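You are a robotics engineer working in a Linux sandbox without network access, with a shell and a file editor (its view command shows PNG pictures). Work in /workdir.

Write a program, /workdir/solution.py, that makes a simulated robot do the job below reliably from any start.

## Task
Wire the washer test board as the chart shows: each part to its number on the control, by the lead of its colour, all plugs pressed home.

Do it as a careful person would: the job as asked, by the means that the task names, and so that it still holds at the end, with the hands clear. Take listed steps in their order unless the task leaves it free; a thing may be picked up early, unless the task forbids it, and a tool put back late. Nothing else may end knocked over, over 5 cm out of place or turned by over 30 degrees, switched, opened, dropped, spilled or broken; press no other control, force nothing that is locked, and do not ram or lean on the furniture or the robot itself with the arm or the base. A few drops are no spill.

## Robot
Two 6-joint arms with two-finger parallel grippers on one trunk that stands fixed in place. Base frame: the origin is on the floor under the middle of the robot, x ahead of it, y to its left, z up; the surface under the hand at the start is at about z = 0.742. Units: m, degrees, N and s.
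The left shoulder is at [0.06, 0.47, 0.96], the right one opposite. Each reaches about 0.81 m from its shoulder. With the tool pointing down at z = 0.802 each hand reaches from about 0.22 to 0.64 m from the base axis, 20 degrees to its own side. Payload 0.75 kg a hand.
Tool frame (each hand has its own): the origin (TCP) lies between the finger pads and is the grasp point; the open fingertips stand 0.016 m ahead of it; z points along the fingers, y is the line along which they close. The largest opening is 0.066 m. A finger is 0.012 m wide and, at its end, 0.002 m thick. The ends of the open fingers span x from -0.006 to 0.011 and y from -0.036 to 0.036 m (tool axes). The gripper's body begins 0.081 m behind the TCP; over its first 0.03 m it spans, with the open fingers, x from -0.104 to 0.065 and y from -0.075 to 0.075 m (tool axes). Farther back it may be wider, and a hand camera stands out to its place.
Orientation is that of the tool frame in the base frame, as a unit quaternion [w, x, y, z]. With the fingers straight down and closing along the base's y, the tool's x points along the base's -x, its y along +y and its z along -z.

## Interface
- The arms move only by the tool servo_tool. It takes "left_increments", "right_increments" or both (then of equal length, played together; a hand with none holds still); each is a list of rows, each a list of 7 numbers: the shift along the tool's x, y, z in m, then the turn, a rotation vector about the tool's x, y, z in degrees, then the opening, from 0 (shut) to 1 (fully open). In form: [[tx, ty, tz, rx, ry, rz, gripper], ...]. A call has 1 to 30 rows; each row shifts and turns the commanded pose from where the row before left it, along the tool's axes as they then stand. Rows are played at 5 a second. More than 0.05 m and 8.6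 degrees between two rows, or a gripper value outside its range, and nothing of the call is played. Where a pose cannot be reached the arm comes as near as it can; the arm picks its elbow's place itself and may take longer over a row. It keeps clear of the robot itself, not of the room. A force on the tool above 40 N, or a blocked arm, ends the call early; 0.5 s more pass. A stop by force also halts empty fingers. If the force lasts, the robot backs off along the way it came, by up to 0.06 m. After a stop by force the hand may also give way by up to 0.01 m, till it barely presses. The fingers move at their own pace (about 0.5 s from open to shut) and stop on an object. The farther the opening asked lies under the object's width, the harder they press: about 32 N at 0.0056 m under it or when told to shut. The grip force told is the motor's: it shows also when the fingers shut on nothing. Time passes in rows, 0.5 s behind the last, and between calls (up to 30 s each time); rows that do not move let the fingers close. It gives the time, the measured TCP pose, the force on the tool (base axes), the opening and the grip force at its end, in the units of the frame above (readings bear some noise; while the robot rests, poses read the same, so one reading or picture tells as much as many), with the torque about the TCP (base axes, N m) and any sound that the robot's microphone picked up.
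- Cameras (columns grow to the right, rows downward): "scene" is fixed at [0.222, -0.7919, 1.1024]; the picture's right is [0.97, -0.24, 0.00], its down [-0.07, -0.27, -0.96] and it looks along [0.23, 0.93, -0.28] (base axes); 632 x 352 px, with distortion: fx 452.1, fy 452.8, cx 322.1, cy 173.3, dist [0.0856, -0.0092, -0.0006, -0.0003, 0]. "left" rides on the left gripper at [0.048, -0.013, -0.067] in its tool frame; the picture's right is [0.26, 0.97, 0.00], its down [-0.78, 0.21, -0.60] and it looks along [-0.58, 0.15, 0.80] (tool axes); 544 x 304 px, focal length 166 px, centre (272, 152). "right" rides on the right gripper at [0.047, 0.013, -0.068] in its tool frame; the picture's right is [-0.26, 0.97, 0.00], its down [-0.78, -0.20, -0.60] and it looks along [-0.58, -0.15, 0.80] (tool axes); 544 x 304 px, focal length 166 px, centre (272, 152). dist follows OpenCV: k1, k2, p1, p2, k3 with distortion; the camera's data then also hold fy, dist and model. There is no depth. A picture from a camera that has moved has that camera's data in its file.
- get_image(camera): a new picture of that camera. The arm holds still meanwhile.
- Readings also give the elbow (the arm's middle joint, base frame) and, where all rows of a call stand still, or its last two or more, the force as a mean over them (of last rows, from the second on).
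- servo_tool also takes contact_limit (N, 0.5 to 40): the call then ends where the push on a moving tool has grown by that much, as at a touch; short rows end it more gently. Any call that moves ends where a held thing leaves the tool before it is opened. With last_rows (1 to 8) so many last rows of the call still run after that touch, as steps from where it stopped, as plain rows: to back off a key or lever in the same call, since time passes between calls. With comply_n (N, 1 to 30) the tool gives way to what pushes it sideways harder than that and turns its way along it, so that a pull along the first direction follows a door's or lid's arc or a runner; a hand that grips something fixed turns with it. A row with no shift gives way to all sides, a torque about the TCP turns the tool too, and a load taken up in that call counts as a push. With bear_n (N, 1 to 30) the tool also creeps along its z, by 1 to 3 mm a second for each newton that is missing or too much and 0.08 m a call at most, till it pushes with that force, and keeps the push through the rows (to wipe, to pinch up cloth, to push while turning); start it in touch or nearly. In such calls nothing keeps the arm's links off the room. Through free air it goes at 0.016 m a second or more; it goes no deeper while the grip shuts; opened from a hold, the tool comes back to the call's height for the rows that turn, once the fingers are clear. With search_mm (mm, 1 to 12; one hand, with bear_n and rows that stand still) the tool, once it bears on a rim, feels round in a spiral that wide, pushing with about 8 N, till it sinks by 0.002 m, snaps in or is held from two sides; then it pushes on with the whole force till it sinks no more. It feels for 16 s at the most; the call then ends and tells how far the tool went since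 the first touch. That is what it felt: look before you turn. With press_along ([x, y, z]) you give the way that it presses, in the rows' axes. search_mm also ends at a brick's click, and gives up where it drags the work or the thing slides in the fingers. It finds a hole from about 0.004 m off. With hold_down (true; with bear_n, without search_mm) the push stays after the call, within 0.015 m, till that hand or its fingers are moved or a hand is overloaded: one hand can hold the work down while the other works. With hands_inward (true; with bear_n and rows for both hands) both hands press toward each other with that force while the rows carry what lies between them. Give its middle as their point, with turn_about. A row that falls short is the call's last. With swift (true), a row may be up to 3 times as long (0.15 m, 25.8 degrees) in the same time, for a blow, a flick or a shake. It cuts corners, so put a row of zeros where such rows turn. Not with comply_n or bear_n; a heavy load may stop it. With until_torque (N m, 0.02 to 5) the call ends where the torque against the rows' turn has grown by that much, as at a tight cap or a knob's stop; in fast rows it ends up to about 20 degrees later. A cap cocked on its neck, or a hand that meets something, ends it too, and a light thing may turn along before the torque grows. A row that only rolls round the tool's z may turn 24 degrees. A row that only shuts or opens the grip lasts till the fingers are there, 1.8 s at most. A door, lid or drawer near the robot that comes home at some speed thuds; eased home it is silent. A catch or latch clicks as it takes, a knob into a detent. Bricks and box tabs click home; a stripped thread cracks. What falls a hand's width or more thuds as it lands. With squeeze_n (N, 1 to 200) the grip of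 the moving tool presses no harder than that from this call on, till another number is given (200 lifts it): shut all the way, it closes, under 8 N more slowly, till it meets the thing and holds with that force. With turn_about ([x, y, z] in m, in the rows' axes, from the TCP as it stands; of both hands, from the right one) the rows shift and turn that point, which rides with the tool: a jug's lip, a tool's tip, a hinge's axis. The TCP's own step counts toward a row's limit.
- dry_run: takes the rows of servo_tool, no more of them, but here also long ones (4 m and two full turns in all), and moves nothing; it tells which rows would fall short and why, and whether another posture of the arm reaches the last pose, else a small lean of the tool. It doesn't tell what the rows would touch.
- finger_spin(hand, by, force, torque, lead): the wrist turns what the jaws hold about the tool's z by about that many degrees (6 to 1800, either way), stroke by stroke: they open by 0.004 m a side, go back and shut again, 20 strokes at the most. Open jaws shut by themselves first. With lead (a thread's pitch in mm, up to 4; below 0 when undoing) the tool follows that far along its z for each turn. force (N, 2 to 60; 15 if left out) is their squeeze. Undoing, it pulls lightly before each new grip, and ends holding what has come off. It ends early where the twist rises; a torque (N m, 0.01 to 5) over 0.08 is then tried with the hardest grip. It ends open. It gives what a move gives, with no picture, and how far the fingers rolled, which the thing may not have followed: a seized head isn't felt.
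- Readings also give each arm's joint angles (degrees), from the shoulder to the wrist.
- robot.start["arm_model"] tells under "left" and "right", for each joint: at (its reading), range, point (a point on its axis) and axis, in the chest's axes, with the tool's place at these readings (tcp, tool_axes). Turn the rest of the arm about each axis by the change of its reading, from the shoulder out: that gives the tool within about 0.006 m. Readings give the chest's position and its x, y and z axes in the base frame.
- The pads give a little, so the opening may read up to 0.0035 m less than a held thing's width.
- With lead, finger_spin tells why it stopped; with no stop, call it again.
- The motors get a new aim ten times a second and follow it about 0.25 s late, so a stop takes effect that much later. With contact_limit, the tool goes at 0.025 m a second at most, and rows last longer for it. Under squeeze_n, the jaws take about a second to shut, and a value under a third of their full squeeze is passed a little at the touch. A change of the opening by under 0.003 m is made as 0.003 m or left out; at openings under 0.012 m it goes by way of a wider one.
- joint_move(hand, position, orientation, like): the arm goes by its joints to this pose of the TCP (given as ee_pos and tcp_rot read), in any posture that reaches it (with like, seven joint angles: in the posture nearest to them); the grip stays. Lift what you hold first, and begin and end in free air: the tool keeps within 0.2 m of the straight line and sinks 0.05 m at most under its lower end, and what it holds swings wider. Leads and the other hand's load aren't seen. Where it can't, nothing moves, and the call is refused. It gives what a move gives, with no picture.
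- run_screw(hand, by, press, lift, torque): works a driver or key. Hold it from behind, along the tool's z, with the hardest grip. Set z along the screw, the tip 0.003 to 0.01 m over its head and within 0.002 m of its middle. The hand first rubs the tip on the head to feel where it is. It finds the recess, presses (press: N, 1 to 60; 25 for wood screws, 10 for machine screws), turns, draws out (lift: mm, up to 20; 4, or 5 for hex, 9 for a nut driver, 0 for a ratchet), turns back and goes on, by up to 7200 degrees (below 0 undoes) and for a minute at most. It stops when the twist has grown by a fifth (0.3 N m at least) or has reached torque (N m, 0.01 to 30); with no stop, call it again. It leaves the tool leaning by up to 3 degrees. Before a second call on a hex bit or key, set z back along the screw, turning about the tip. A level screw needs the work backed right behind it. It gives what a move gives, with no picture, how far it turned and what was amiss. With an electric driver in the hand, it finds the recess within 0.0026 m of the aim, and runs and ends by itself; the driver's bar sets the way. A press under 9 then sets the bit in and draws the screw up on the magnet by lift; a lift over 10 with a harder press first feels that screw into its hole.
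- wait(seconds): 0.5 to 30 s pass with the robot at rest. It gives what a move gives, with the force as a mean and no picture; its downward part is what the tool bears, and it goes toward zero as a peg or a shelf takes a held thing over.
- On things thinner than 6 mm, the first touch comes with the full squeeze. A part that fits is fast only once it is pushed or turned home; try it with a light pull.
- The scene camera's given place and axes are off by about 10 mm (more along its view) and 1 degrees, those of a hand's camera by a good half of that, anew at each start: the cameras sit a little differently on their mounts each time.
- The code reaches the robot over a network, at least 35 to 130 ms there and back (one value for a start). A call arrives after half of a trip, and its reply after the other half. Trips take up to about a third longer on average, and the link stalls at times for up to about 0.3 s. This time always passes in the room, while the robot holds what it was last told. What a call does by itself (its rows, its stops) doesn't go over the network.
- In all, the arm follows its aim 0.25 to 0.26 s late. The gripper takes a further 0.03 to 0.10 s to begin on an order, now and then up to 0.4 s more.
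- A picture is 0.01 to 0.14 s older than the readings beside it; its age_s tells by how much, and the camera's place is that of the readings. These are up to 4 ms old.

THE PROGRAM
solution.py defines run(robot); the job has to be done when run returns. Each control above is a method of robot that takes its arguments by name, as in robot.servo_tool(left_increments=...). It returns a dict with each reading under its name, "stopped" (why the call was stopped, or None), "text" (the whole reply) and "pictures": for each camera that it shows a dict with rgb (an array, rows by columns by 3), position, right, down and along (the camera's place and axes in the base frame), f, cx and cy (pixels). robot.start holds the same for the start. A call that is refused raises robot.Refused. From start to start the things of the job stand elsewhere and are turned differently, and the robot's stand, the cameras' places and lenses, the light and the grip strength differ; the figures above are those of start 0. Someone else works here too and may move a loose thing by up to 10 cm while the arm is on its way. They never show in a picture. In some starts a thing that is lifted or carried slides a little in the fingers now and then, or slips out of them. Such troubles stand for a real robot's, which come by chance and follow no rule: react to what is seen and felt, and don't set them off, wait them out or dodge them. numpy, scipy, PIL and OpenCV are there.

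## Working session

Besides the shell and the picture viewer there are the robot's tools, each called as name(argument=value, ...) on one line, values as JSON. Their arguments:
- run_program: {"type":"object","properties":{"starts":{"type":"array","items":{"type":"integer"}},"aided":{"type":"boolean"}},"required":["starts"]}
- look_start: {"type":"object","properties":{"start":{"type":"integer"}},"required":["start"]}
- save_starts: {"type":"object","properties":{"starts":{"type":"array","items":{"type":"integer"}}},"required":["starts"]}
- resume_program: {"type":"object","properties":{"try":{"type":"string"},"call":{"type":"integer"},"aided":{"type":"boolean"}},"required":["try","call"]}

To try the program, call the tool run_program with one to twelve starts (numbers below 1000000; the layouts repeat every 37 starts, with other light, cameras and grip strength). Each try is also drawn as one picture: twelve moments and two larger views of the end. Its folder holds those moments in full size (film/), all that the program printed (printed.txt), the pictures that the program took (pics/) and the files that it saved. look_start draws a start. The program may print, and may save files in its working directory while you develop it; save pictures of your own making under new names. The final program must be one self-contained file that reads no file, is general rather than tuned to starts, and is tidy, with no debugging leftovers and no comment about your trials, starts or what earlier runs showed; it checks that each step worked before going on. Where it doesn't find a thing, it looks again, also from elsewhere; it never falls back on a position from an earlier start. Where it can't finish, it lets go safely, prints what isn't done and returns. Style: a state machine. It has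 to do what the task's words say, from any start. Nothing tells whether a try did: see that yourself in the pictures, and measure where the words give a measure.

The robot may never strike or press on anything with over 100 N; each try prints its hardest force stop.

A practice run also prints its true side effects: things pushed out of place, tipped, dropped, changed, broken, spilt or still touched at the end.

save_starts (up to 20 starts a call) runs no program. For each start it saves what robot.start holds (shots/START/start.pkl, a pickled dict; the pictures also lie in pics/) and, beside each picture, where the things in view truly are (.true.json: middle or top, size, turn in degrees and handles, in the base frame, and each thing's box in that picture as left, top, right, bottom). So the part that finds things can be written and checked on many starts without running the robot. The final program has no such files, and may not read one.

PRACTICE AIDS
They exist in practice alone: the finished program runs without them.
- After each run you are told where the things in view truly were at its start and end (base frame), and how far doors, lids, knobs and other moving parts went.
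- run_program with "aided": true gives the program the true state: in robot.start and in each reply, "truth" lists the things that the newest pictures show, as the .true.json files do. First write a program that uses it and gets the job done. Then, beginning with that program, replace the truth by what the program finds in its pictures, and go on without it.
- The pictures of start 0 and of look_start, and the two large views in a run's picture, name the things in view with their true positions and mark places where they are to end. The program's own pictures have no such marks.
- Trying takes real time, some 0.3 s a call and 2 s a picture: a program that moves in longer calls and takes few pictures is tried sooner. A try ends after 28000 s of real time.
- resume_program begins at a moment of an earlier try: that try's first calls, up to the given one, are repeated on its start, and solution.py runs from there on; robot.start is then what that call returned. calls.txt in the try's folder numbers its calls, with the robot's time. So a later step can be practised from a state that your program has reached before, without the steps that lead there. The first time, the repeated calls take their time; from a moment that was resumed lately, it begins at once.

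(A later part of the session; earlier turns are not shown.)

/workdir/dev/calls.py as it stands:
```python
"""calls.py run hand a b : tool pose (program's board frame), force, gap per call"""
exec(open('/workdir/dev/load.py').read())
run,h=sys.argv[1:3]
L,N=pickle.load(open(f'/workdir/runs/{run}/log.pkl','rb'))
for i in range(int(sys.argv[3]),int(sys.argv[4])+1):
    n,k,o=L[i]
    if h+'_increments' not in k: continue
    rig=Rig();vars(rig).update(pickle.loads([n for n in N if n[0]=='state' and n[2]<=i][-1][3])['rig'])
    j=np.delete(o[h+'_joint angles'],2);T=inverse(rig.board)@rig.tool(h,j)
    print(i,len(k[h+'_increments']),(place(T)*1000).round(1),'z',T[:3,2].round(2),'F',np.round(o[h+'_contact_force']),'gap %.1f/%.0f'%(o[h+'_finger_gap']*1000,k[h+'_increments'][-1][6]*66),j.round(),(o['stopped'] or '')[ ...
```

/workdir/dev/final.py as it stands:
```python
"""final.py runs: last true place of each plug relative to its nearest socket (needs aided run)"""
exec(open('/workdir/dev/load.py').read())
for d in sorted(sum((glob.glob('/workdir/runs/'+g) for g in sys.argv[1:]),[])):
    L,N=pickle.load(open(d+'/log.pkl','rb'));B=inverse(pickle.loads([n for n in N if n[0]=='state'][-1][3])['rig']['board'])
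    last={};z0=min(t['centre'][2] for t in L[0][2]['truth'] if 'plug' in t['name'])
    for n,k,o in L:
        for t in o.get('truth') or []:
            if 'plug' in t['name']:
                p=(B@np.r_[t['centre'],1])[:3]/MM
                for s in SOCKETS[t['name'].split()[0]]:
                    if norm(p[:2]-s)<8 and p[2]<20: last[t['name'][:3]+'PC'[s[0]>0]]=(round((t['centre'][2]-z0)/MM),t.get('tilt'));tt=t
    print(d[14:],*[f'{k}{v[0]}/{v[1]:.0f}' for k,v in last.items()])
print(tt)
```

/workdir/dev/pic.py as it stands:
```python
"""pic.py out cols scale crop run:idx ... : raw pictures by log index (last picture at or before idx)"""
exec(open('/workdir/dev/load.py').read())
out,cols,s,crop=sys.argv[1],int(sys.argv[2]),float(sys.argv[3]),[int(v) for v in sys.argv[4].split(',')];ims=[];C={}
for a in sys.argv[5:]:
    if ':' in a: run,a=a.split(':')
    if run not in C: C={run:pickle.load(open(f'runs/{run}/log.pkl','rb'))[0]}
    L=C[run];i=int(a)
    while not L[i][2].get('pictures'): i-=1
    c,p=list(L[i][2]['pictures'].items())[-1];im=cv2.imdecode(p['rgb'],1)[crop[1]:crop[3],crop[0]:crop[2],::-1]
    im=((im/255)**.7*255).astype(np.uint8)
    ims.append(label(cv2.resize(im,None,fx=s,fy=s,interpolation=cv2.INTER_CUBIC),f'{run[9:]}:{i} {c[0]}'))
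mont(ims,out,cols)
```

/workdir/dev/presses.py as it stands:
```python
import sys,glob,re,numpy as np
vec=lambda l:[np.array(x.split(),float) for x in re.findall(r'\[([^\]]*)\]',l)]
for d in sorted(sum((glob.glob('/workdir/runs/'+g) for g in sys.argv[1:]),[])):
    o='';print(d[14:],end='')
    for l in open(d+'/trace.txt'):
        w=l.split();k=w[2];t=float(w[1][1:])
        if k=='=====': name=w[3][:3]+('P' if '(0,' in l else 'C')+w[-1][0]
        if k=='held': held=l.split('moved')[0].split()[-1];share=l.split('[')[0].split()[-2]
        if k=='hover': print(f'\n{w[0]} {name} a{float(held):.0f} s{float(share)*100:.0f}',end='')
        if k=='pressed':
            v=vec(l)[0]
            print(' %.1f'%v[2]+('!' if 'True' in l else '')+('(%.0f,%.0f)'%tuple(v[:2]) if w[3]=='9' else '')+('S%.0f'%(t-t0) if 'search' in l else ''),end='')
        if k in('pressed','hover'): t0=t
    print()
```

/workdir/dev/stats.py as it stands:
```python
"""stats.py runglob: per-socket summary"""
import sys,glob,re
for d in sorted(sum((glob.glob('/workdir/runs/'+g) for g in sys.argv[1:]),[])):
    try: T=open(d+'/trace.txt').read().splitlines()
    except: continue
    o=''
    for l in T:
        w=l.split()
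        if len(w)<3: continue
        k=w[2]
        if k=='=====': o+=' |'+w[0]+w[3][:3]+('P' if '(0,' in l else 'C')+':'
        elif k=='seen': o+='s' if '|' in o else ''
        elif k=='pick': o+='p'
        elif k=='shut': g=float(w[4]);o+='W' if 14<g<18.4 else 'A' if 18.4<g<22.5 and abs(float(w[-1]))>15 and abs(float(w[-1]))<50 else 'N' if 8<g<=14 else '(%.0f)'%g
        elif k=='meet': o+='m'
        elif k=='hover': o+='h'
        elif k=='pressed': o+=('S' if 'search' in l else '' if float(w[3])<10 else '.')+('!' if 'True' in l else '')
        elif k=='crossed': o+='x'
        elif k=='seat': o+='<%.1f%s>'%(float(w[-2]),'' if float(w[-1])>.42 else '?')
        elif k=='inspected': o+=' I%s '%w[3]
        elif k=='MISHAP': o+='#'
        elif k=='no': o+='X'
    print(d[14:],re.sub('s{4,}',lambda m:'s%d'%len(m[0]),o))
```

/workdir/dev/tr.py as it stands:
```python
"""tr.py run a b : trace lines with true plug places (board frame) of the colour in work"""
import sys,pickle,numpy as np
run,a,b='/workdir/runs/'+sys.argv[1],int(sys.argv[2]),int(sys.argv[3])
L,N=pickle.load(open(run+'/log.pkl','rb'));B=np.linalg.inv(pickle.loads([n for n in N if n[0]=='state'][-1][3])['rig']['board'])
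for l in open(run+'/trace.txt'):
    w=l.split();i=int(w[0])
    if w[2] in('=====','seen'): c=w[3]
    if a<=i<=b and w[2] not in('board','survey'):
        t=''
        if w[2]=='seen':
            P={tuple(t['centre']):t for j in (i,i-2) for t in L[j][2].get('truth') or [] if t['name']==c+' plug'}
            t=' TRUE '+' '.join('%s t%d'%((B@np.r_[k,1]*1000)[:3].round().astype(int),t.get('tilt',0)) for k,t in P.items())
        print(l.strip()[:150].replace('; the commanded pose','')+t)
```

```bash
cd /workdir; ls runs | tail -9; python3 dev/stats.py '041_*'; python3 dev/final.py '041_*' | head -8
```

```text
040_start80
041_start112
041_start115
041_start117
041_start128
041_start132
041_start133
041_start138
041_start146
041_start112  |47greP:sppWmWWh.!.!<-0.1> |103greC:sppWmW(21)Wh..!.!<-0.2> |167bluC:sppWmAh....<0.5> |216bluP:sppNmWhS!.!<0.7> |262blaP:sppWmWh...!.!<0.1> |314blaC:ssppWmWh..!.!<0.1> |368redP:sppWmWh.!.!<0.7> |418redC:sppNmNWh..!.!<0.1> |481yelP:sppWmWWh.!.!<1.1> |537yelC:sppNmNWh..!.!<-0.2><0.8><1.6><1.8><0.3><0.4><0.3><1.3><0.1><-0.9><0.2> I10 
041_start115  |47greP:sppWm(21)WWh..!.!<0.1> |111greC:spp |126greC:sppWmWWhShShShSmNWh.....<3.9>W..!.!<-0.0> |280bluC:sppWmWhShSh.....<2.6>W..!.!<0.0> |375bluP:sppNmWh.!.!<0.3> |421blaP:sppWmWh.!.!<0.2> |468blaC:ssppNmNmWWh.!.!<0.3> |544redP:spp |560redP:sppWmWh.!.!<0.3> |607redC:ssppNmNWhS.....<1.4>W.!.!<1.1> |691yelP:sppWmWWh.!.!<0.6> |748yelC:sppNmWWh..!.!<0.1><1.0><0.4><1.2><-0.4><0.4><1.6><1.1><0.4><-0.4><-0.7> I10 
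041_start117  |47greP:sppWm(20)WWh.!.!<0.2> |108greC:sppNmWWh...!.!<-0.3> |164bluC:sppWmWh.!.!<-0.1> |212bluP:sppWmWWh.!.!<-0.1> |264blaP:sppW# |287blaP:sppWmWh.!.!<0.2> |334blaC:ssppNmNWh.!.!<-0.3> |391redP:sppWmWhS.!.!<0.6> |446redC:ss |458redC:s |464redC:s |470yelP:sppWmWWh.!.!<0.6> |525yelC:sppNmNWh.....<1.2>W.....<5.0>W.....<3.0>W.....<3.2>WmNWh.!.!<0.3> |662redC:sppNmNWh..!.!<-0.4><0.9><1.7><0.1><-0.2><1.4><-0.2><0.4><0.2><-1.4><-1.6> I10 
041_start128  |47greP:sppWmWWh.!.!<0.7> |100greC:sppWmWWh...!.!<-0.3> |160bluC:sppWmWhSh.!.!<0.0> |222bluP:sppNmNWh.!.!<0.8> |274blaP:sppWmWhS.!.!<0.9> |327blaC:sssppNmNWh.!.!<-0.1> |396redP:spp |411redP:spp |426redP:spp |441redC:spp |456redC:spp |471redC:spp# |488yelP:sppWmNWh.!.!<0.4> |542yelC:sppWm(21)WhShShShSmWWhShSmWWhShShSmW#X |820yelC:sppWm#mWhS..!.!<0.1> |883redP:sppWmWh.!.!<0.5> |935redC:sppWmWWhShShSmWWh....<3.8>W...<3.8>W.....<1.9>W.!.!<0.6><0.6><0.5><0.6><1.2><1.1><1.6><-1.1><0.3><0.2><0.1> I10 
041_start132  |47greP:sppWmWWh.!.!<0.4> |102greC:ssppWmNWh.!.!<-0.7> |163bluC:sppWm(21)Wh..!.!<-0.1> |224bluP:sppWmNWh.!.!<-0.0> |276blaP:sppWmWh.!.!<-0.0> |323blaC:s9 |378blaC:s10p |443blaC:s9ppNmWWh..!.!<0.9> |549redP:sppWmWh..!.!<0.3> |597redC:sppNmNWh.!.!<-0.0> |652yelP:sppWmWWh.!.!<0.3> |707yelC:sppNmNWh..!.!<0.1><1.1><1.4><0.1><0.0><0.7><-0.3><0.6><-0.4><-0.8><-0.1> I10 
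041_start133  |47greP:sppWmWWh.!.!<0.2> |104greC:sppNmNAhSm(21)WAhSmWAh.....<5.2>A...<4.8>W<1.2?>(0) |279greC:s7 |345greC:s6 |404bluP:sppWmWWh.!.!<0.5> |459bluC:s5ppNmNWh..!.!<-0.2> |568blaP:sppWmWh..!.!<0.2> |617blaC:ssppNmWh...!.!<-0.6> |671redP:sppWmWh.!.!<0.2> |720redC:sppWmWWh..!.!<-0.6> |781yelP:sppWmWWh.!.!<0.6> |834yelC:sppWmNWh.!.!<-0.1> |886greC:sss# |921greC:s6 |980greC:s5<1.5><1.9><2.3><3.1><1.9><-1.0><2.6><2.0><0.8><2.2><1.2><-0.5><0.5><0.7> I9 
041_start138  |47greP:sppWmWWhS.!.!<0.5> |108greC:s8p |174greC:sppWmNWh.!.!<-0.3> |225bluC:s4ppWmWhShSh.!.!<0.3> |322bluP:spp |337bluP:sppNmNWh.!.!<0.9> |394blaP:sppWmWhS.....<2.1>W.!.!<0.7> |468blaC:sssppNmNWh.....<2.4>W.!.!<0.1> |552redP:sppWm(21)Wh.!.!<0.4> |606redC:ssppNmNWhS....!.!<1.5>W.....<0.9> |686yelP:s5ppWmWWh..!.!<0.2> |801yelC:s5ppNmWhShShSm(26)W#m#m# |1023yelC:s6# |1085yelC:s8p |1152yelC:s7pp# |1219yelC:s6p |1280yelC:s7p<0.6><1.4><0.2><1.2><0.6><0.2><-0.8><-0.6><0.2> I9 
041_start146  |47greP:sppWmWWh.!.!<0.1> |101greC:sppWmWWh.!.!<-0.7> |151bluC:spp |167bluC:sppWmWh.!.!<-0.5> |214bluP:sssppNmNWh..!.!<0.4> |294blaP:sppNmWh.!.!<-0.1> |344blaC:sppWmAhS.!.!<0.1> |395redP:sppWmWhSh.!.!<0.1> |459redC:sppNmWWh.!.!<0.0> |513yelP:sppWmWWh.!.!<1.0> |571yelC:sppNmWWh.!.!<0.1><0.6><1.2><-0.3><0.3><0.2><1.0><0.5><0.2><-1.0><-1.1> I10 
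041_start112 greP52/1 greC52/1 bluC53/0 bluP52/1 blaP52/2 blaC53/4 redP52/1 redC52/0 yelP52/1 yelC52/1
041_start115 greP52/1 greC52/1 bluC52/2 bluP52/2 blaP52/1 blaC52/1 redP52/1 redC53/2 yelP52/0 yelC52/0
041_start117 greP52/1 bluC52/0 bluP52/0 blaP52/3 blaC52/0 redP52/1 yelP52/0 yelC52/1 redC52/1
041_start128 greP52/0 greC52/1 bluC52/1 bluP52/1 blaP52/3 blaC52/1 yelP52/1 yelC52/0 redP52/1 redC52/3
041_start132 greP52/0 bluP52/0 blaC53/6 redP52/0 redC52/1 yelP52/1 yelC52/0
041_start133 greP51/0 greC56/35 bluP51/1 bluC51/0 blaP51/1 blaC52/5 redP51/0 redC51/0 yelP52/4 yelC52/4
041_start138 greP51/1 greC51/0 bluC51/1 bluP51/1 blaP51/2 blaC51/2 redP51/0 redC51/2 yelP51/1
041_start146 greP52/0 greC52/1 bluC52/0 bluP52/0 blaP52/1 blaC52/3 redP52/1 redC52/0 yelP52/0 yelC52/1
```

```bash
cd /workdir; python3 dev/tr.py 041_start128 396 488 | cut -c1-200; python3 dev/calls.py 041_start128 right 402 411; python3 dev/tr.py 041_start115 111 126 | cut -c1-200;  python3 dev/calls.py 041_start115 right 118 126; python3 dev/pic.py view/a.png 3 1.5 100,40,450,304 041_start128:406 421 436 041_start115:121 555 041_start138:332
```

```text
396 t721 ===== red (0, 72) left
402 t728 seen red [-16.0 -220 -37 66] [-42 -212 -37 69] [-13.9 -219 -35 38] [-37 -212 -34 33] [-12.3 -222 -41 44] TRUE [ -47 -211  -39] t82 [ -20 -221  -40] t86
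404 t734 pick right 0.704 3.05 [-15.6 -220 -38] [56 2.8 -11.8] [-0.0 -90 0.0]
406 t735 pick right 0.726 1.99 [-15.9 -221 -38] [57 0.7 -5.8] [0.0 -90 -0.0]
408 t738 blocked [1.9 -0.6 9.7]
408 t738 spread
411 t749 ===== red (0, 72) left
417 t756 seen red [-17.0 -222 -38 65] [-41 -213 -37 68] [-15.3 -223 -38 35] [-34 -208 -38 38] [-37 -214 -33 34] TRUE [ -46 -213  -39] t83 [ -22 -222  -40] t86
419 t761 pick right 0.697 2.21 [-16.7 -223 -38] [57 -0.6 -7.6] [3.9 -90 3.9]
421 t763 pick right 0.706 1.96 [-16.5 -223 -39] [57 -0.1 -6.0] [3.9 -90 3.9]
423 t765 blocked [0.6 1.2 11.0]
423 t765 spread
426 t776 ===== red (0, 72) left
432 t783 seen red [-17.6 -223 -38 61] [-18.0 -222 -38 49] [-38 -215 -39 70] [-15.4 -220 -39 34] [-32 -211 -36 37] TRUE [ -43 -215  -40] t84 [ -23 -223  -40] t87
434 t787 pick right 0.753 2.84 [-16.9 -223 -39] [-56 -2.9 -10.9] [-127 0.0 -127]
436 t789 pick right 0.741 2.18 [-16.8 -223 -39] [57 2.1 -7.5] [0.0 -90 0.0]
438 t791 blocked [1.5 0.6 10.4]
438 t791 spread
441 t802 ===== red (134.7, 104) left
447 t809 seen red [-17.7 -223 -38 56] [-18.0 -223 -38 49] [-37 -215 -38 70] [-15.1 -221 -39 28] [-15.2 -223 -37 24] TRUE [ -43 -216  -40] t84 [ -23 -223  -40] t87
449 t813 pick right 0.735 3.13 [-17.5 -223 -38] [56 7.1 -9.6] [3.9 -90 3.9]
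451 t816 pick right 0.75 1.97 [-17.1 -224 -39] [57 2.3 -6.0] [0.0 -90 0.0]
453 t818 blocked [2.1 1.0 10.1]
453 t818 spread
456 t829 ===== red (134.7, 104) left
462 t836 seen red [-17.1 -224 -39 56] [-17.8 -223 -38 40] [-38 -216 -38 69] [-14.3 -223 -38 23] [-16.9 -224 -34 22] TRUE [ -43 -216  -40] t84 [ -23 -223  -40] t87
464 t840 pick right 0.733 3.12 [-17.0 -224 -39] [-56 -2.3 -11.8] [127 -0.0 127]
466 t842 pick right 0.731 1.98 [-17.1 -224 -39] [-57 -1.4 -5.4] [127 -0.0 127]
468 t845 blocked [2.5 0.4 9.8]
468 t845 spread
471 t856 ===== red (134.7, 104) left
477 t862 seen red [-17.4 -223 -38 50] [-17.7 -223 -38 46] [-37 -216 -39 70] [-15.3 -222 -38 18.9] [-35 -216 -38 35] TRUE [ -43 -216  -40] t84 [ -23 -224  -40] t87
479 t871 pick right 0.686 3.09 [-38 -216 -39] [57 -0.9 -8.5] [-122 10.7 122]
481 t873 pick right 0.661 2.82 [-38 -216 -40] [57 0.1 -7.1] [-122 10.7 122]
485 t877 STOP stopped in row 1 (right hand): the force on the tool passed its limit at 42 N (the readings are from after the stop)
485 t877 MISHAP pick stopped in row 1 (right hand): the force on the tool passed its limit at 42 N (the readings are from after the stop); the command
488 t891 ===== yellow (0, 144) left
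403 10 [ -41.  -235.8   37.4] z [ 0.22  0.15 -0.96] F [-0.  1.  3.] gap 44.0/44 [ 29.   7. 132.   1.  27.   0.] 
405 2 [ -27.2 -229.8   -3.5] z [ 0.14  0.16 -0.98] F [-4. -0.  1.] gap 44.0/44 [ 26.  17. 127.   9.  26. -10.] 
407 4 [ -22.1 -227.1  -16.4] z [ 0.08  0.08 -0.99] F [-3. -3.  5.] gap 26.8/27 [ 28.  22. 121.   4.  32.  -4.] 
408 1 [ -21.1 -226.4  -17.8] z [ 0.08  0.08 -0.99] F [-10.  -8.  26.] gap 26.4/27 [ 28.  22. 121.   4.  32.  -4.] 
409 2 [ -18.2 -230.   -17.2] z [ 0.08  0.08 -0.99] F [-0. -2.  4.] gap 54.4/55 [ 27.  22. 121.   4.  32.  -4.] 
410 2 [ -18.2 -230.   -17.2] z [ 0.08  0.08 -0.99] F [-0. -2.  4.] gap 54.4/55 [ 27.  22. 121.   4.  32.  -4.] 
411 10 [ -20.7 -224.6  145.2] z [ 0.08  0.07 -0.99] F [ 1.  0. -3.] gap 54.8/55 [ 28.   3. 111.   3.  62.  -2.] 
111 t207 ===== green (134.7, -104) right
117 t214 seen green [-8.4 -258 -39 77] [-7.4 -258 -38 42] [-6.1 -258 -40 43] [-9.8 -257 -35 36] [-11.5 -260 -30 33] TRUE [  -7 -259  -38] t89 [  1 -73  13] t2
119 t218 pick right 0.807 0.103 [-8.5 -258 -39] [57 -0.3 -4.2] [-0.0 -75 -0.0]
121 t219 pick right 0.837 0.21 [-8.3 -258 -39] [57 -6.6 -3.9] [-0.0 -75 0.0]
123 t222 blocked [4.3 2.9 8.5]
123 t222 spread
126 t232 ===== green (134.7, -104) right
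118 6 [   6.4 -240.5   41.4] z [-0.13 -0.13 -0.98] F [1. 0. 2.] gap 43.8/44 [ 38.  33.  87.  -5.  69. -20.] 
120 2 [   0.  -246.4   -1. ] z [-0.1  -0.16 -0.98] F [1. 1. 2.] gap 43.8/44 [ 39.  36.  91.  -7.  62. -18.] 
122 2 [  -4.  -245.4  -15.9] z [-0.01 -0.22 -0.98] F [1. 0. 2.] gap 26.7/27 [ 42.  36.  94. -14.  58. -10.] 
123 1 [   0.5 -247.4  -19.4] z [ 0.01 -0.21 -0.98] F [4. 2. 9.] gap 26.5/27 [ 41.  37.  94. -14.  56.  -9.] 
124 2 [  -3.1 -251.6  -25.9] z [-0.01 -0.22 -0.97] F [2. 0. 5.] gap 55.3/55 [ 41.  37.  95. -14.  56.  -9.] 
125 2 [  -3.1 -251.6  -25.9] z [-0.01 -0.22 -0.97] F [2. 2. 5.] gap 55.3/55 [ 41.  37.  95. -14.  56.  -9.] 
126 10 [  -4.2 -250.5  140.6] z [-0.02 -0.23 -0.97] F [ 0.  1. -3.] gap 55.4/55 [ 41.  22.  86. -12.  81. -14.] 
```

View /workdir/view/a.png

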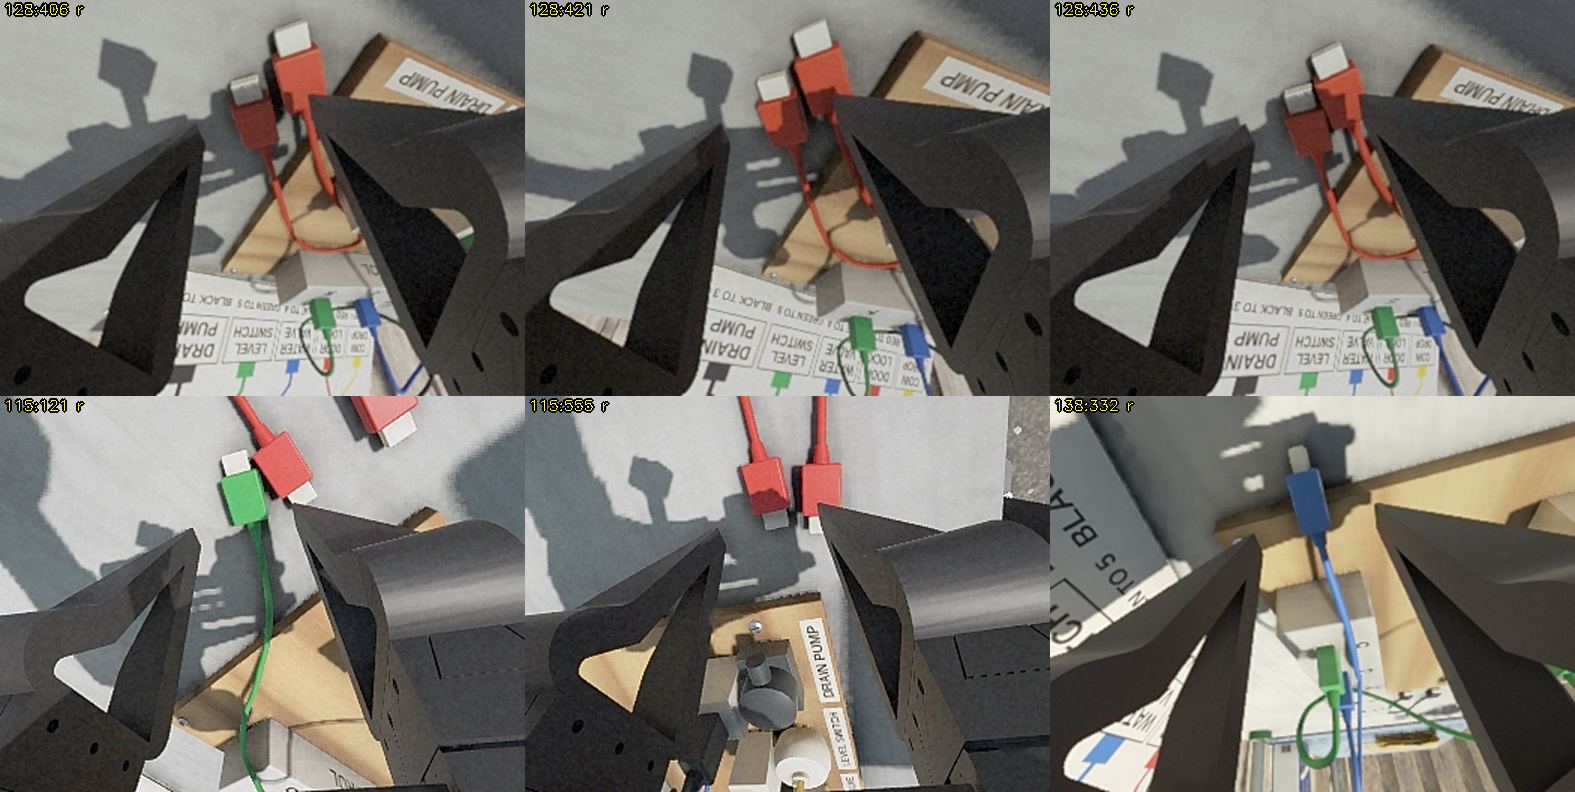

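```bash
cd /workdir; python3 dev/presses.py '041_*' | grep -E "start|S[0-9]" | cut -c1-110; cat dev/sock.py
```

```text
041_start112
250 bluPl a32 s71 0.2 0.3(-2,0) 0.3(-2,0) 8.2!(-0,0)S12 8.7!
041_start115
171 greCr a28 s76 -1.9 -0.6(-1,4) 0.6(-2,4) 0.5(-2,4)S20
185 greCr a29 s71 -2.2 -1.4(-1,1) 0.2(-2,3) 0.2(-2,4)S20
199 greCr a38 s68 -2.4 -0.0(-2,4) 0.2(-3,5) 0.2(-5,5)S20
214 greCr a43 s72 -2.4 0.7(-5,-0) 0.8(-5,0) 1.5(-6,2)S20
321 bluCr a42 s68 -2.7 -1.9(-3,0) 1.4(-9,-9) 0.9(-9,-5)S21
338 bluCr a47 s67 1.3 1.4(0,4) 1.5(-0,4) 2.6(-3,5)S21
667 redCl a25 s52 0.6 0.7(1,-1) 0.7(1,-1) 6.1(0,-1)S11 7.0 7.2 7.2 7.3 7.3 8.0! 7.9!
041_start117
432 redPl a26 s70 0.0 0.1(0,1) 0.2(0,1) 5.3(-1,-0)S20 8.6! 9.0!
041_start128
200 bluCr a26 s64 -3.2 0.1(-9,-9) 0.2(-9,-9) 0.4(-10,-8)S20
314 blaPr a28 s58 -0.8 -0.8(-2,0) -0.6(-2,0) 5.3(-0,0)S13 8.6! 8.8!
587 yelCr a48 s69 -3.0 -2.9(-11,-10) 0.4(-12,-12) 0.6(-12,-11)S20
601 yelCr a51 s57 -3.5 -0.1(1,6) 0.0(2,6) 2.8(1,3)S20
614 yelCr a69 s62 -3.1 -3.0(-4,4) -2.9(-13,-0) 0.5(-8,1)S20
630 yelCr a71 s61 -3.6 0.1(-6,5) 0.2(-6,5) 3.5(-7,2)S20
678 yelCr a50 s72 -0.3 -0.3(-1,2) -0.4(-2,6) 1.8(-4,2)S19
694 yelCr a66 s67 1.8 4.4(-7,1) 4.9(-8,1) 9.7(-16,-1)S21
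741 yelCr a46 s72 -0.6 -0.6(11,8) -0.5(12,7) 0.8(9,8)S20
754 yelCr a60 s68 -0.3 -0.4(-4,18) -0.3(-5,21) 0.1(-5,17)S20
770 yelCr a66 s68 0.1 0.3(-7,12) 0.3(-8,13) 3.0(-6,7)S21
868 yelCr a70 s58 0.3 0.4(-1,1) 0.5(-1,1) 5.5(2,1)S20 5.2 9.1! 9.4!
985 redCl a47 s78 -3.9 -3.2(-9,16) -2.2(-11,18) 0.3(-8,11)S20
999 redCl a51 s73 -2.8 -0.2(-0,-8) -0.2(0,-7) 2.0(-0,-7)S20
1014 redCl a65 s80 -1.8 0.1(-3,-5) -0.3(-3,-5) 5.1(-2,-3)S21
041_start132
041_start133
148 greCr a47 s69 -3.5 -0.1(-6,-7) 0.1(-6,-7) 8.0(-8,-2)S20
199 greCr a45 s70 1.4 1.6(-1,1) 1.7(-2,1) 6.9(-3,-1)S21
041_start138
95 grePr a28 s72 -0.0 0.1(1,1) 0.2(1,1) 6.2(-0,1)S17 8.8! 9.0!
287 bluCr a27 s72 0.9 0.9(-3,-4) 0.9(-3,-4) 1.2(-6,-1)S20
300 bluCr a30 s70 0.8 0.9(-3,-4) 0.9(-3,-4) 1.2(-2,-5)S20
439 blaPr a26 s72 -0.1 -0.1(-1,-1) 0.5(-3,-0) 5.0(-2,1)S19 4.8 5.2 7.2 7.7 7.6 8.5! 8.9!
659 redCl a54 s73 -0.5 -0.4(-1,-2) -0.2(-2,-2) 4.4(-3,0)S21 2.6 3.0 4.2 7.7! 7.8! 8.4 8.7 8.9 9.0 9.0
888 yelCr a47 s70 -4.5 -4.5(-2,-1) -4.4(-7,-3) 0.2(-4,3)S19
901 yelCr a53 s74 -17.3 -17.3(-3,5) -18.1(-4,7) 1.4(-6,6)S21
918 yelCr a66 s67 -0.4 -0.5(-1,3) -0.9(-1,4) 1.6(-4,4)S19
041_start146
382 blaCl a33 s63 1.1 1.0(0,-1) 1.2(1,-1) 6.2(-1,-2)S5 9.0! 9.4!
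434 redPl a27 s60 -0.4 -0.3(0,1) -0.3(0,1) 6.1(0,0)S20
"""sock.py out run:colour:P|C:a:b:n ... : n nearest crops of a socket between log indices"""
exec(open('/workdir/dev/load.py').read())
ims=[]
for a in sys.argv[2:]:
    run,col,w,i0,i1,n=a.split(':')
    L,N=load_log('runs/'+run);S=[x for x in N if x[0]=='state'];rig=Rig();vars(rig).update(pickle.loads(S[-1][3])['rig'])
    P=carry(rig.board,np.array([[*SOCKETS[col][w=='C'],10]])*MM);F=[]
    for i,c,p,last,_ in log_pics(L):
        if int(i0)<=i<=int(i1):
            v=log_view(c,p,last);v.mask_fingers(rig.mount[c]);v.pose=rig.tool(c,v.joints)@rig.mount[c];px=v.pixels(P)
            if sample(v.clear,px)[0]>.99: F.append((norm(place(v.pose)-P[0]),i,v,px[0]))
    for d,i,v,px in sorted(sorted(F,key=lambda f:f[0])[:int(n)],key=lambda f:f[1]):
        h=int(7/d);im=cv2.getRectSubPix(canvas(v,1),(2*h,2*h),tuple(map(float,px)))
        ims.append(label(cv2.resize(im,(250,250),interpolation=cv2.INTER_CUBIC),f'{run[9:]}:{i}'))
mont(ims,sys.argv[1],5)
```

```bash
cd /workdir; python3 dev/pic.py view/a.png 4 1.8 170,40,390,240 041_start115:171 199 321 338 041_start128:200 587 678 985 041_start133:148 041_start138:287 888 901
```

```text
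(no output)
```

View /workdir/view/a.png

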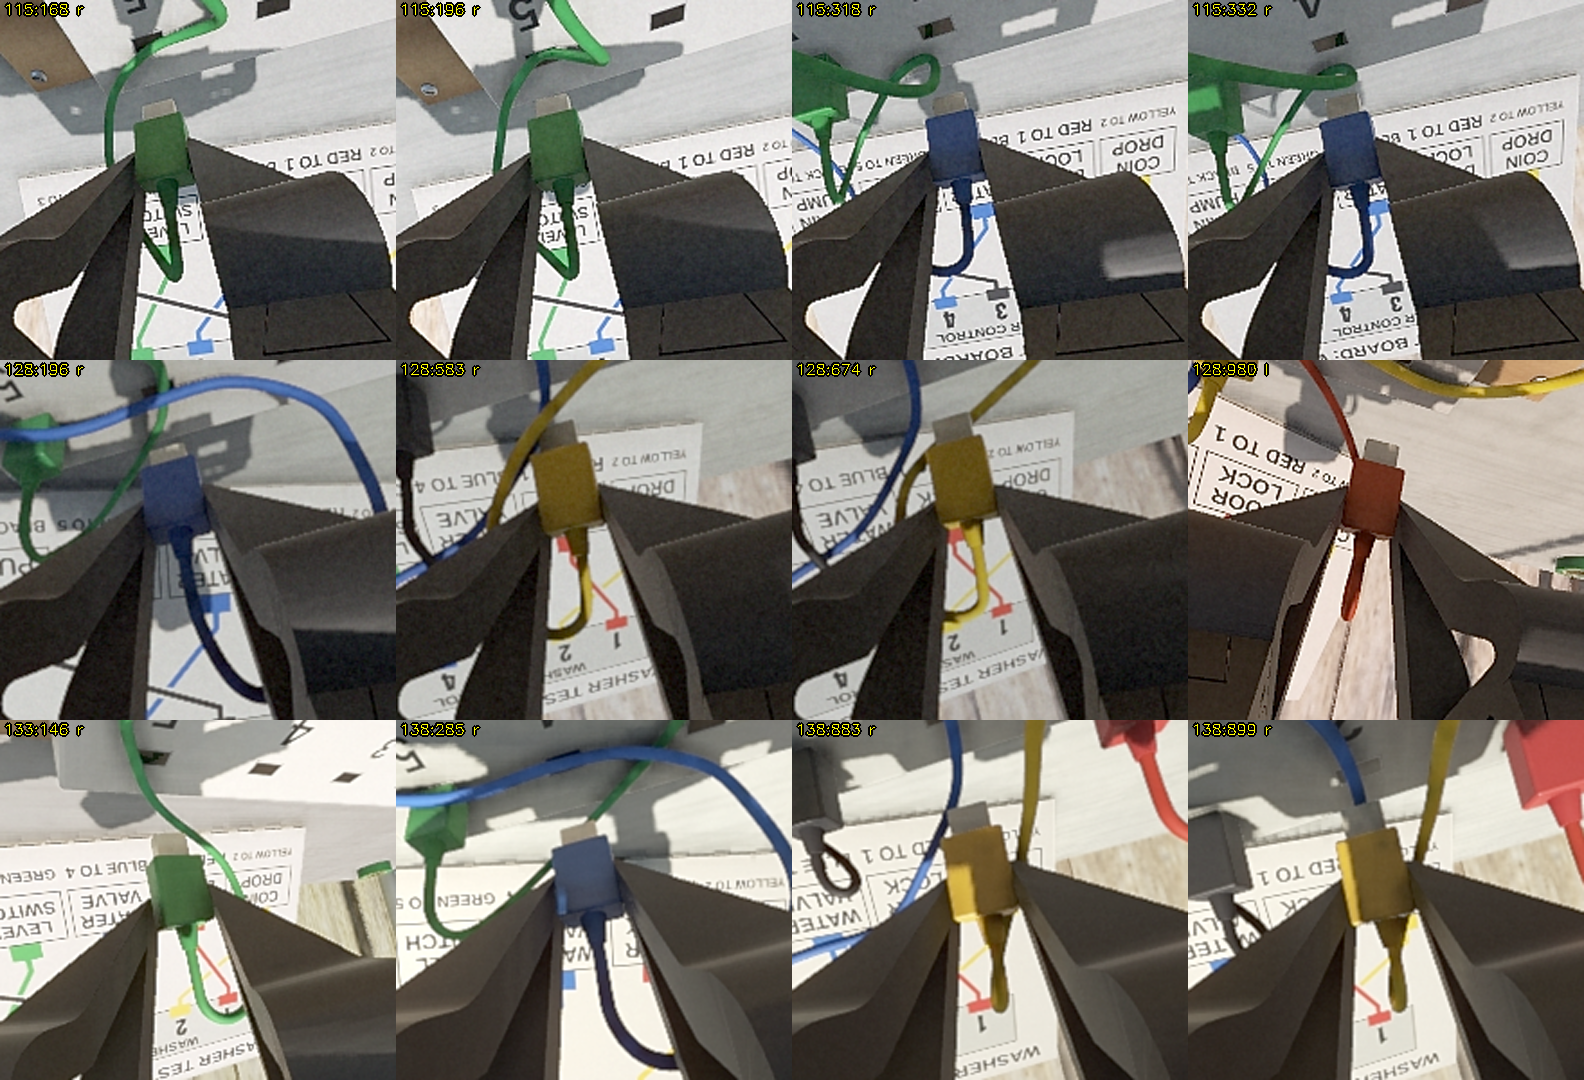

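```bash
cd /workdir; grep -n -i -A22 "def sweep" dev/src_028/80_job.py; grep -l "def sweep" runs/*/*.py 2>/dev/null | head; ls runs/041_start115; python3 -c "import mujoco" ; python3 dev/stats.py '029_*' '030_*' '031_*' '032_*' | cut -c1-420
```

```text
runs/030_start47/solution.py
runs/031_start54/solution.py
calls.txt
film
film.png
log.pkl
pics
printed.txt
solution.py
trace.txt
029_start43  |47greP:sppWmWWh.!.! |99greC:sppWmWWh..!.! |151yelP:sppWmWWh.!.! |202yelC:sppNmNWhS..!.! |260redP:sppWmWhS.!.! |308redC:sppWmWWh..!.! |364blaP:sppWmWhS..!.! |411blaC:ssppNmNWhShShSm(21)WWh.!.! |551bluC:sppWmWh.!.! |596bluP:sppWmWWh.!.! I10 
029_start47  |47greP:sppWmWWh.!.! |101greC:sppWmWWh..!.! |152yelP:sppWmWWh.!.! |199yelC:sppNmWh.!.! |240redP:sppWmWh.!.! |282redC:sppWmWWhS...!.! |337blaP:sppWmWh..!.! |383blaC:sppWmNWh.!.! |430bluC:sppWmWhS...!.! |480bluP:spp# |499bluP:sppNmWWh.!.! I10 
029_start54  |47greP:sppWmWWh...!.! |100greC:sppWmWWh..!.! |150yelP:sppWmWWh..!.! |204yelC:sppWmWh...!.! |251redP:sppWmWh.!.! |306redC:ssppNmNWhShS............!.! |406blaP:sppWmWh.!.! |448blaC:s10ppNmNWh.!.! |556bluC:sppWmWh.!.! |602bluP:sppNmNWh.!.! I10 
029_start57  |47greP:sppWm(20)WWh..!.! |105greC:sppWmWWh..!.! |156yelP:sppWmWWh.!.! |209yelC:sppWmNWh...!.! |261redP:sppWmWh..!.! |309redC:sppWmNWh.!.! |354blaP:sppWmWh..!.! |399blaC:ssppWmWWh.!.! |461bluC:sppWmWh..!.! |504bluP:sppWmWWh.!.! I10 
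029_start59  |47greP:spp(19) |69greP:spp(0) |86greP:sppWm(18)Wh.!.! |137greC:sppWmW(21)WhS.hShShSmNWhShShShSmNWhShShShSmNWhShShShSX |501greC:ssppNmNWhShShShSmNWhShShS.hSmWWhShShShSmWWhShShShSX |861greC:spp(23) |884yelP:sppWmWWh..!.! |938yelC:ssppWmWWh.!.! |998redP:sppWmWh..!.! |1045redC:ssppWmWWh...!.! |1108blaP:sppWm# |1129blaP:s7ppWmWh.!.! |1209blaC:sppNmWh.!.! |1253bluP:sppWmWWh.!.! |1306bluC:sppNmNWh..!.! |1359gr
029_start64  |47greP:sppWmWWh.!.! |95greC:s7pp |163greC:sppWmWWh..!.! |221yelP:sppWm(19)WWh...!.! |279yelC:spp(5) |297yelC:sppWmWh...........!.! |366redP:sppWmWh..!.! |412redC:ssppWmWWhShS..... |501redC:ssppWmNWh.........!.! |576blaP:sppWmWh.!.! |621blaC:ssppWmWWh..!.! |682bluC:sppWmWh..!.! |730bluP:sppNmWWh..!.! I10 
029_start73  |47greP:sppWmWWh..!.! |97greC:sppWmWWh.!.! |150yelP:sppWmWWhS.......!.! |224yelC:sppNmNWh.!.! |278redP:sppWmWh.!.! |325redC:sppWmNWh..!.! |375blaP:sppWmAWh..!.! |427blaC:ssspp(18)mWhSh.!.! |503bluP:sppWmWWh.!.! |556bluC:ssppWmNWh..!.! I10 
030_start47 
031_start54 hhhS....!.!<0.5>
032_start59 ppWmWAh....<-0.3>
```

```bash
cd /workdir; grep -v '^RESUME' runs/031_start54/solution.py | grep -A24 "def sweep" | cut -c1-160; grep -v '^RESUME' runs/031_start54/solution.py | grep -A22 "def insert(" | cut -c1-160; cut -c1-130 runs/031_start54/trace.txt; cat dev/seat.py
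```

```text
    def sweep(self):
        """Run the plug's tip round the mouth, just over the rim, to push leads out of the way."""
        hand, pose = self.holder, self.plan.socket_pose(self.socket, 0.7 * MM) @ inverse(self.held)
        corners = np.array([(-7, -5, 0), (7, -5, 0), (7, 5, 0), (-8, 5, 0), (-8, -5, 0)]) * MM
        poses = shift(corners @ self.rig.board[:3, :3].T) @ pose
        for height in (0.012, 0.004):
            self.arms.move({hand: shift(height * Z) @ poses[0]}, 0.3)
        lag = self.arms.lag(hand)
        for pose in poses:
            self.arms.move({hand: pose}, 0.05, lag)
            note("swept", mmdeg(inverse(self.plan.socket_pose(self.socket)) @ self.held_pose())[:3], np.array(self.arms.reply[hand + "_contact_force"]))  #D
        self.arms.move({hand: shift(0.012 * Z) @ pose}, 0.3, lag)

    def feel_in(self, pose, lag, wary):
        """Set the plug's tip into the mouth, feeling for it if need be; if wary, give up where it lands on a lead."""
        arms, hand = self.arms, self.holder
        for force, wiggles in ((2, 0), (9, 0), (9, 5)):
            if self.depth() < 3 * MM:
                arms.bear(hand, pose, force, lag, wiggles)
                note("pressed", force, "snap" in arms.sounds, mmdeg(inverse(self.plan.socket_pose(self.socket)) @ self.held_pose()), np.array(arms.reply[hand + 
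            if wary and self.depth() < -1.5 * MM:
                return pose
        if self.depth() > 2.3 * MM:
            return pose
        arms.bear(hand, pose, 0, lag)
    def insert(self):
        """Line the plug's tip up with the socket's mouth, clear of leads, and press it in."""
        arms, hand = self.arms, self.holder
        for attempt in range(4):
            view, = self.measure_held([hand])
            if not self.ready():
                break
            self.rig.learn(view)
            if self.fouled or is_crossed(view, self.rig.board, self.socket):
                self.sweep()
                self.measure_held([hand])
            for height in (0.012, 0.003):
                hover = self.plan.socket_pose(self.socket, height) @ inverse(self.held)
                arms.move({hand: hover}, 0.3)
            arms.settle(hand, hover, Z)
            note("hover", mmdeg(inverse(self.plan.socket_pose(self.socket)) @ arms.pose(hand) @ self.held), arms.joints(hand))  #D
            lag = arms.lag(hand)
            self.begun.add(self.socket)
            self.snapped.discard(self.socket)
            pose = self.feel_in(shift(-6 * MM * Z) @ hover, lag, wary=attempt < 2)
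            self.fouled = self.depth() < -1.5 * MM
            self.press_home(pose, lag)
            if self.socket not in self.snapped:
1 t579 held left 0.777 79.1 [5.6 13.8] 45.1 moved -0.146 [-0.3 0.3] 1.94
4 t583 swept [5.2 -6.4 -4.3] [-3.1 2.6 1.1]
5 t586 swept [-7.7 -9.2 -4.4] [-6.4 9.2 2.7]
6 t589 swept [-7.5 0.1 -3.7] [6.2 -9.1 0.1]
7 t592 swept [3.7 8.1 -0.2] [8.6 -8.7 -0.2]
8 t595 swept [3.6 -3.5 -4.0] [-6.9 8.4 2.8]
10 t596 held left 0.769 78.9 [5.8 13.4] 45.1 moved -0.0724 [0.2 -0.4] -0.0732
13 t599 hover [-0.6 0.4 -3.7 0.0 0.1 -0.2] [50 58 51 -46 45 65]
14 t600 pressed 2 False [-3.2 -2.0 -3.9 0.6 -0.9 0.3] [-3.7 3.9 8.2]
16 t601 held left 0.751 76.9 [5.7 13.4] 45.2 moved -0.169 [-0.0 0.0] 0.102
18 t603 held left 0.753 77.1 [5.7 13.6] 45.3 moved -0.166 [-0.1 0.3] 0.145
21 t606 swept [7.1 -5.9 -1.5] [-6.1 7.4 1.4]
22 t609 swept [-3.4 -10.6 -1.0] [-8.2 8.5 1.4]
23 t612 swept [-1.4 -6.7 -0.3] [5.5 -9.7 -0.6]
24 t615 swept [6.0 4.0 -0.1] [7.2 -8.8 0.8]
25 t618 swept [7.1 -4.8 -0.8] [-6.8 9.0 1.9]
27 t619 held left 0.737 75.6 [5.5 13.8] 43.7 moved -0.0253 [-0.1 0.1] -1.62
31 t622 hover [-0.6 0.3 -3.9 0.1 -0.2 -0.0] [50 59 50 -44 46 63]
32 t624 pressed 2 False [-3.8 5.0 0.0 -0.4 -0.2 -0.4] [-5.4 8.8 6.1]
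34 t625 held left 0.644 65.9 [5.5 13.7] 44.5 moved -0.0992 [-0.0 -0.1] 0.763
36 t626 held left 0.787 80.6 [5.4 13.8] 44.6 moved -0.142 [-0.1 0.2] 0.112
39 t630 swept [5.8 -4.2 -3.4] [-6.9 8.3 2.6]
40 t634 swept [-7.3 -2.8 -2.6] [-7.5 8.9 2.2]
41 t636 swept [-4.5 1.8 -0.2] [7.8 -9.3 -0.4]
42 t640 swept [5.3 8.2 0.1] [7.6 -8.6 -0.3]
43 t642 swept [6.0 -1.4 -3.7] [-6.6 8.6 3.8]
45 t643 held left 0.765 78.5 [5.5 13.6] 43.4 moved -0.163 [0.1 -0.2] -1.13
49 t647 hover [-0.8 0.5 -3.9 0.2 0.0 -0.1] [50 59 49 -43 46 62]
50 t648 pressed 2 False [-3.4 2.2 -0.3 0.4 -0.7 0.0] [1.0 1.5 7.4]
51 t650 pressed 9 False [-3.4 2.3 -0.3 -0.0 -0.8 -0.0] [-1.5 2.1 13.6]
52 t652 pressed 9 False [-3.5 2.1 -0.3 -0.2 -0.7 -0.1] [2.7 -2.7 13.6]
54 t668 STOP stopped in row 4 (left hand): it sank and bears again, or is held from two sides; the commanded pose is now the measu
54 t668 pressed 9 search False [-1.9 0.1 5.4 0.6 -2.5 0.6] [0.6 -2.9 3.9]
55 t668 held left 0.568 57.7 [6.0 12.6] 53.9 moved -0.0503 [0.5 -1.0] 10.4
56 t672 pressed 13 False [-1.2 0.5 4.9 0.3 10.0 0.6] [3.5 -3.8 15.1]
57 t675 pressed 19 False [-0.5 1.0 6.8 -0.0 10.3 0.3] [-0.1 1.3 19.5]
58 t678 pressed 24 False [-0.5 1.2 7.0 -0.0 10.4 0.4] [1.5 -1.1 22]
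59 t681 pressed 28 True [-0.1 1.2 8.7 -0.2 10.4 0.3] [0.6 0.3 26]
60 t684 pressed 18 True [-0.1 0.7 9.0 -0.2 10.3 0.3] [-4.0 2.9 21]
63 t688 seat (134.7, 104) 0.458 0.688
"""seat.py run colour P|C : timeline of the true height/tilt of a seated plug"""
exec(open('/workdir/dev/load.py').read())
for a in sys.argv[1:]:
    run,col,w=a.split(':')
    L,N=pickle.load(open(f'runs/{run}/log.pkl','rb'));S=[n for n in N if n[0]=='state'];B=inverse(pickle.loads(S[-1][3])['rig']['board'])
    z0=min(t['centre'][2] for t in L[0][2]['truth'] if 'plug' in t['name']);s=SOCKETS[col][w=='C'];last=None;out=a
    for i,(n,k,o) in enumerate(L):
        for l in o.get('text','').splitlines():
            if l.startswith('heard') and last and 'snap' not in l: out+=f' <{i} {l[7:11]}>'
        if not o.get('pictures'): continue
        for t in o.get('truth') or []:
            if t['name']==col+' plug':
                p=(B@np.r_[t['centre'],1])[:3]/MM
                if norm(p[:2]-s)<14 and p[2]<25:
                    v=(round((t['centre'][2]-z0)/MM),t.get('tilt'))
                    if v!=last: out+=f" {i}{[x[1] for x in S if x[2]<i][-1]}:{v[0]}/{v[1]}"
                    last=v
    print(out)
```

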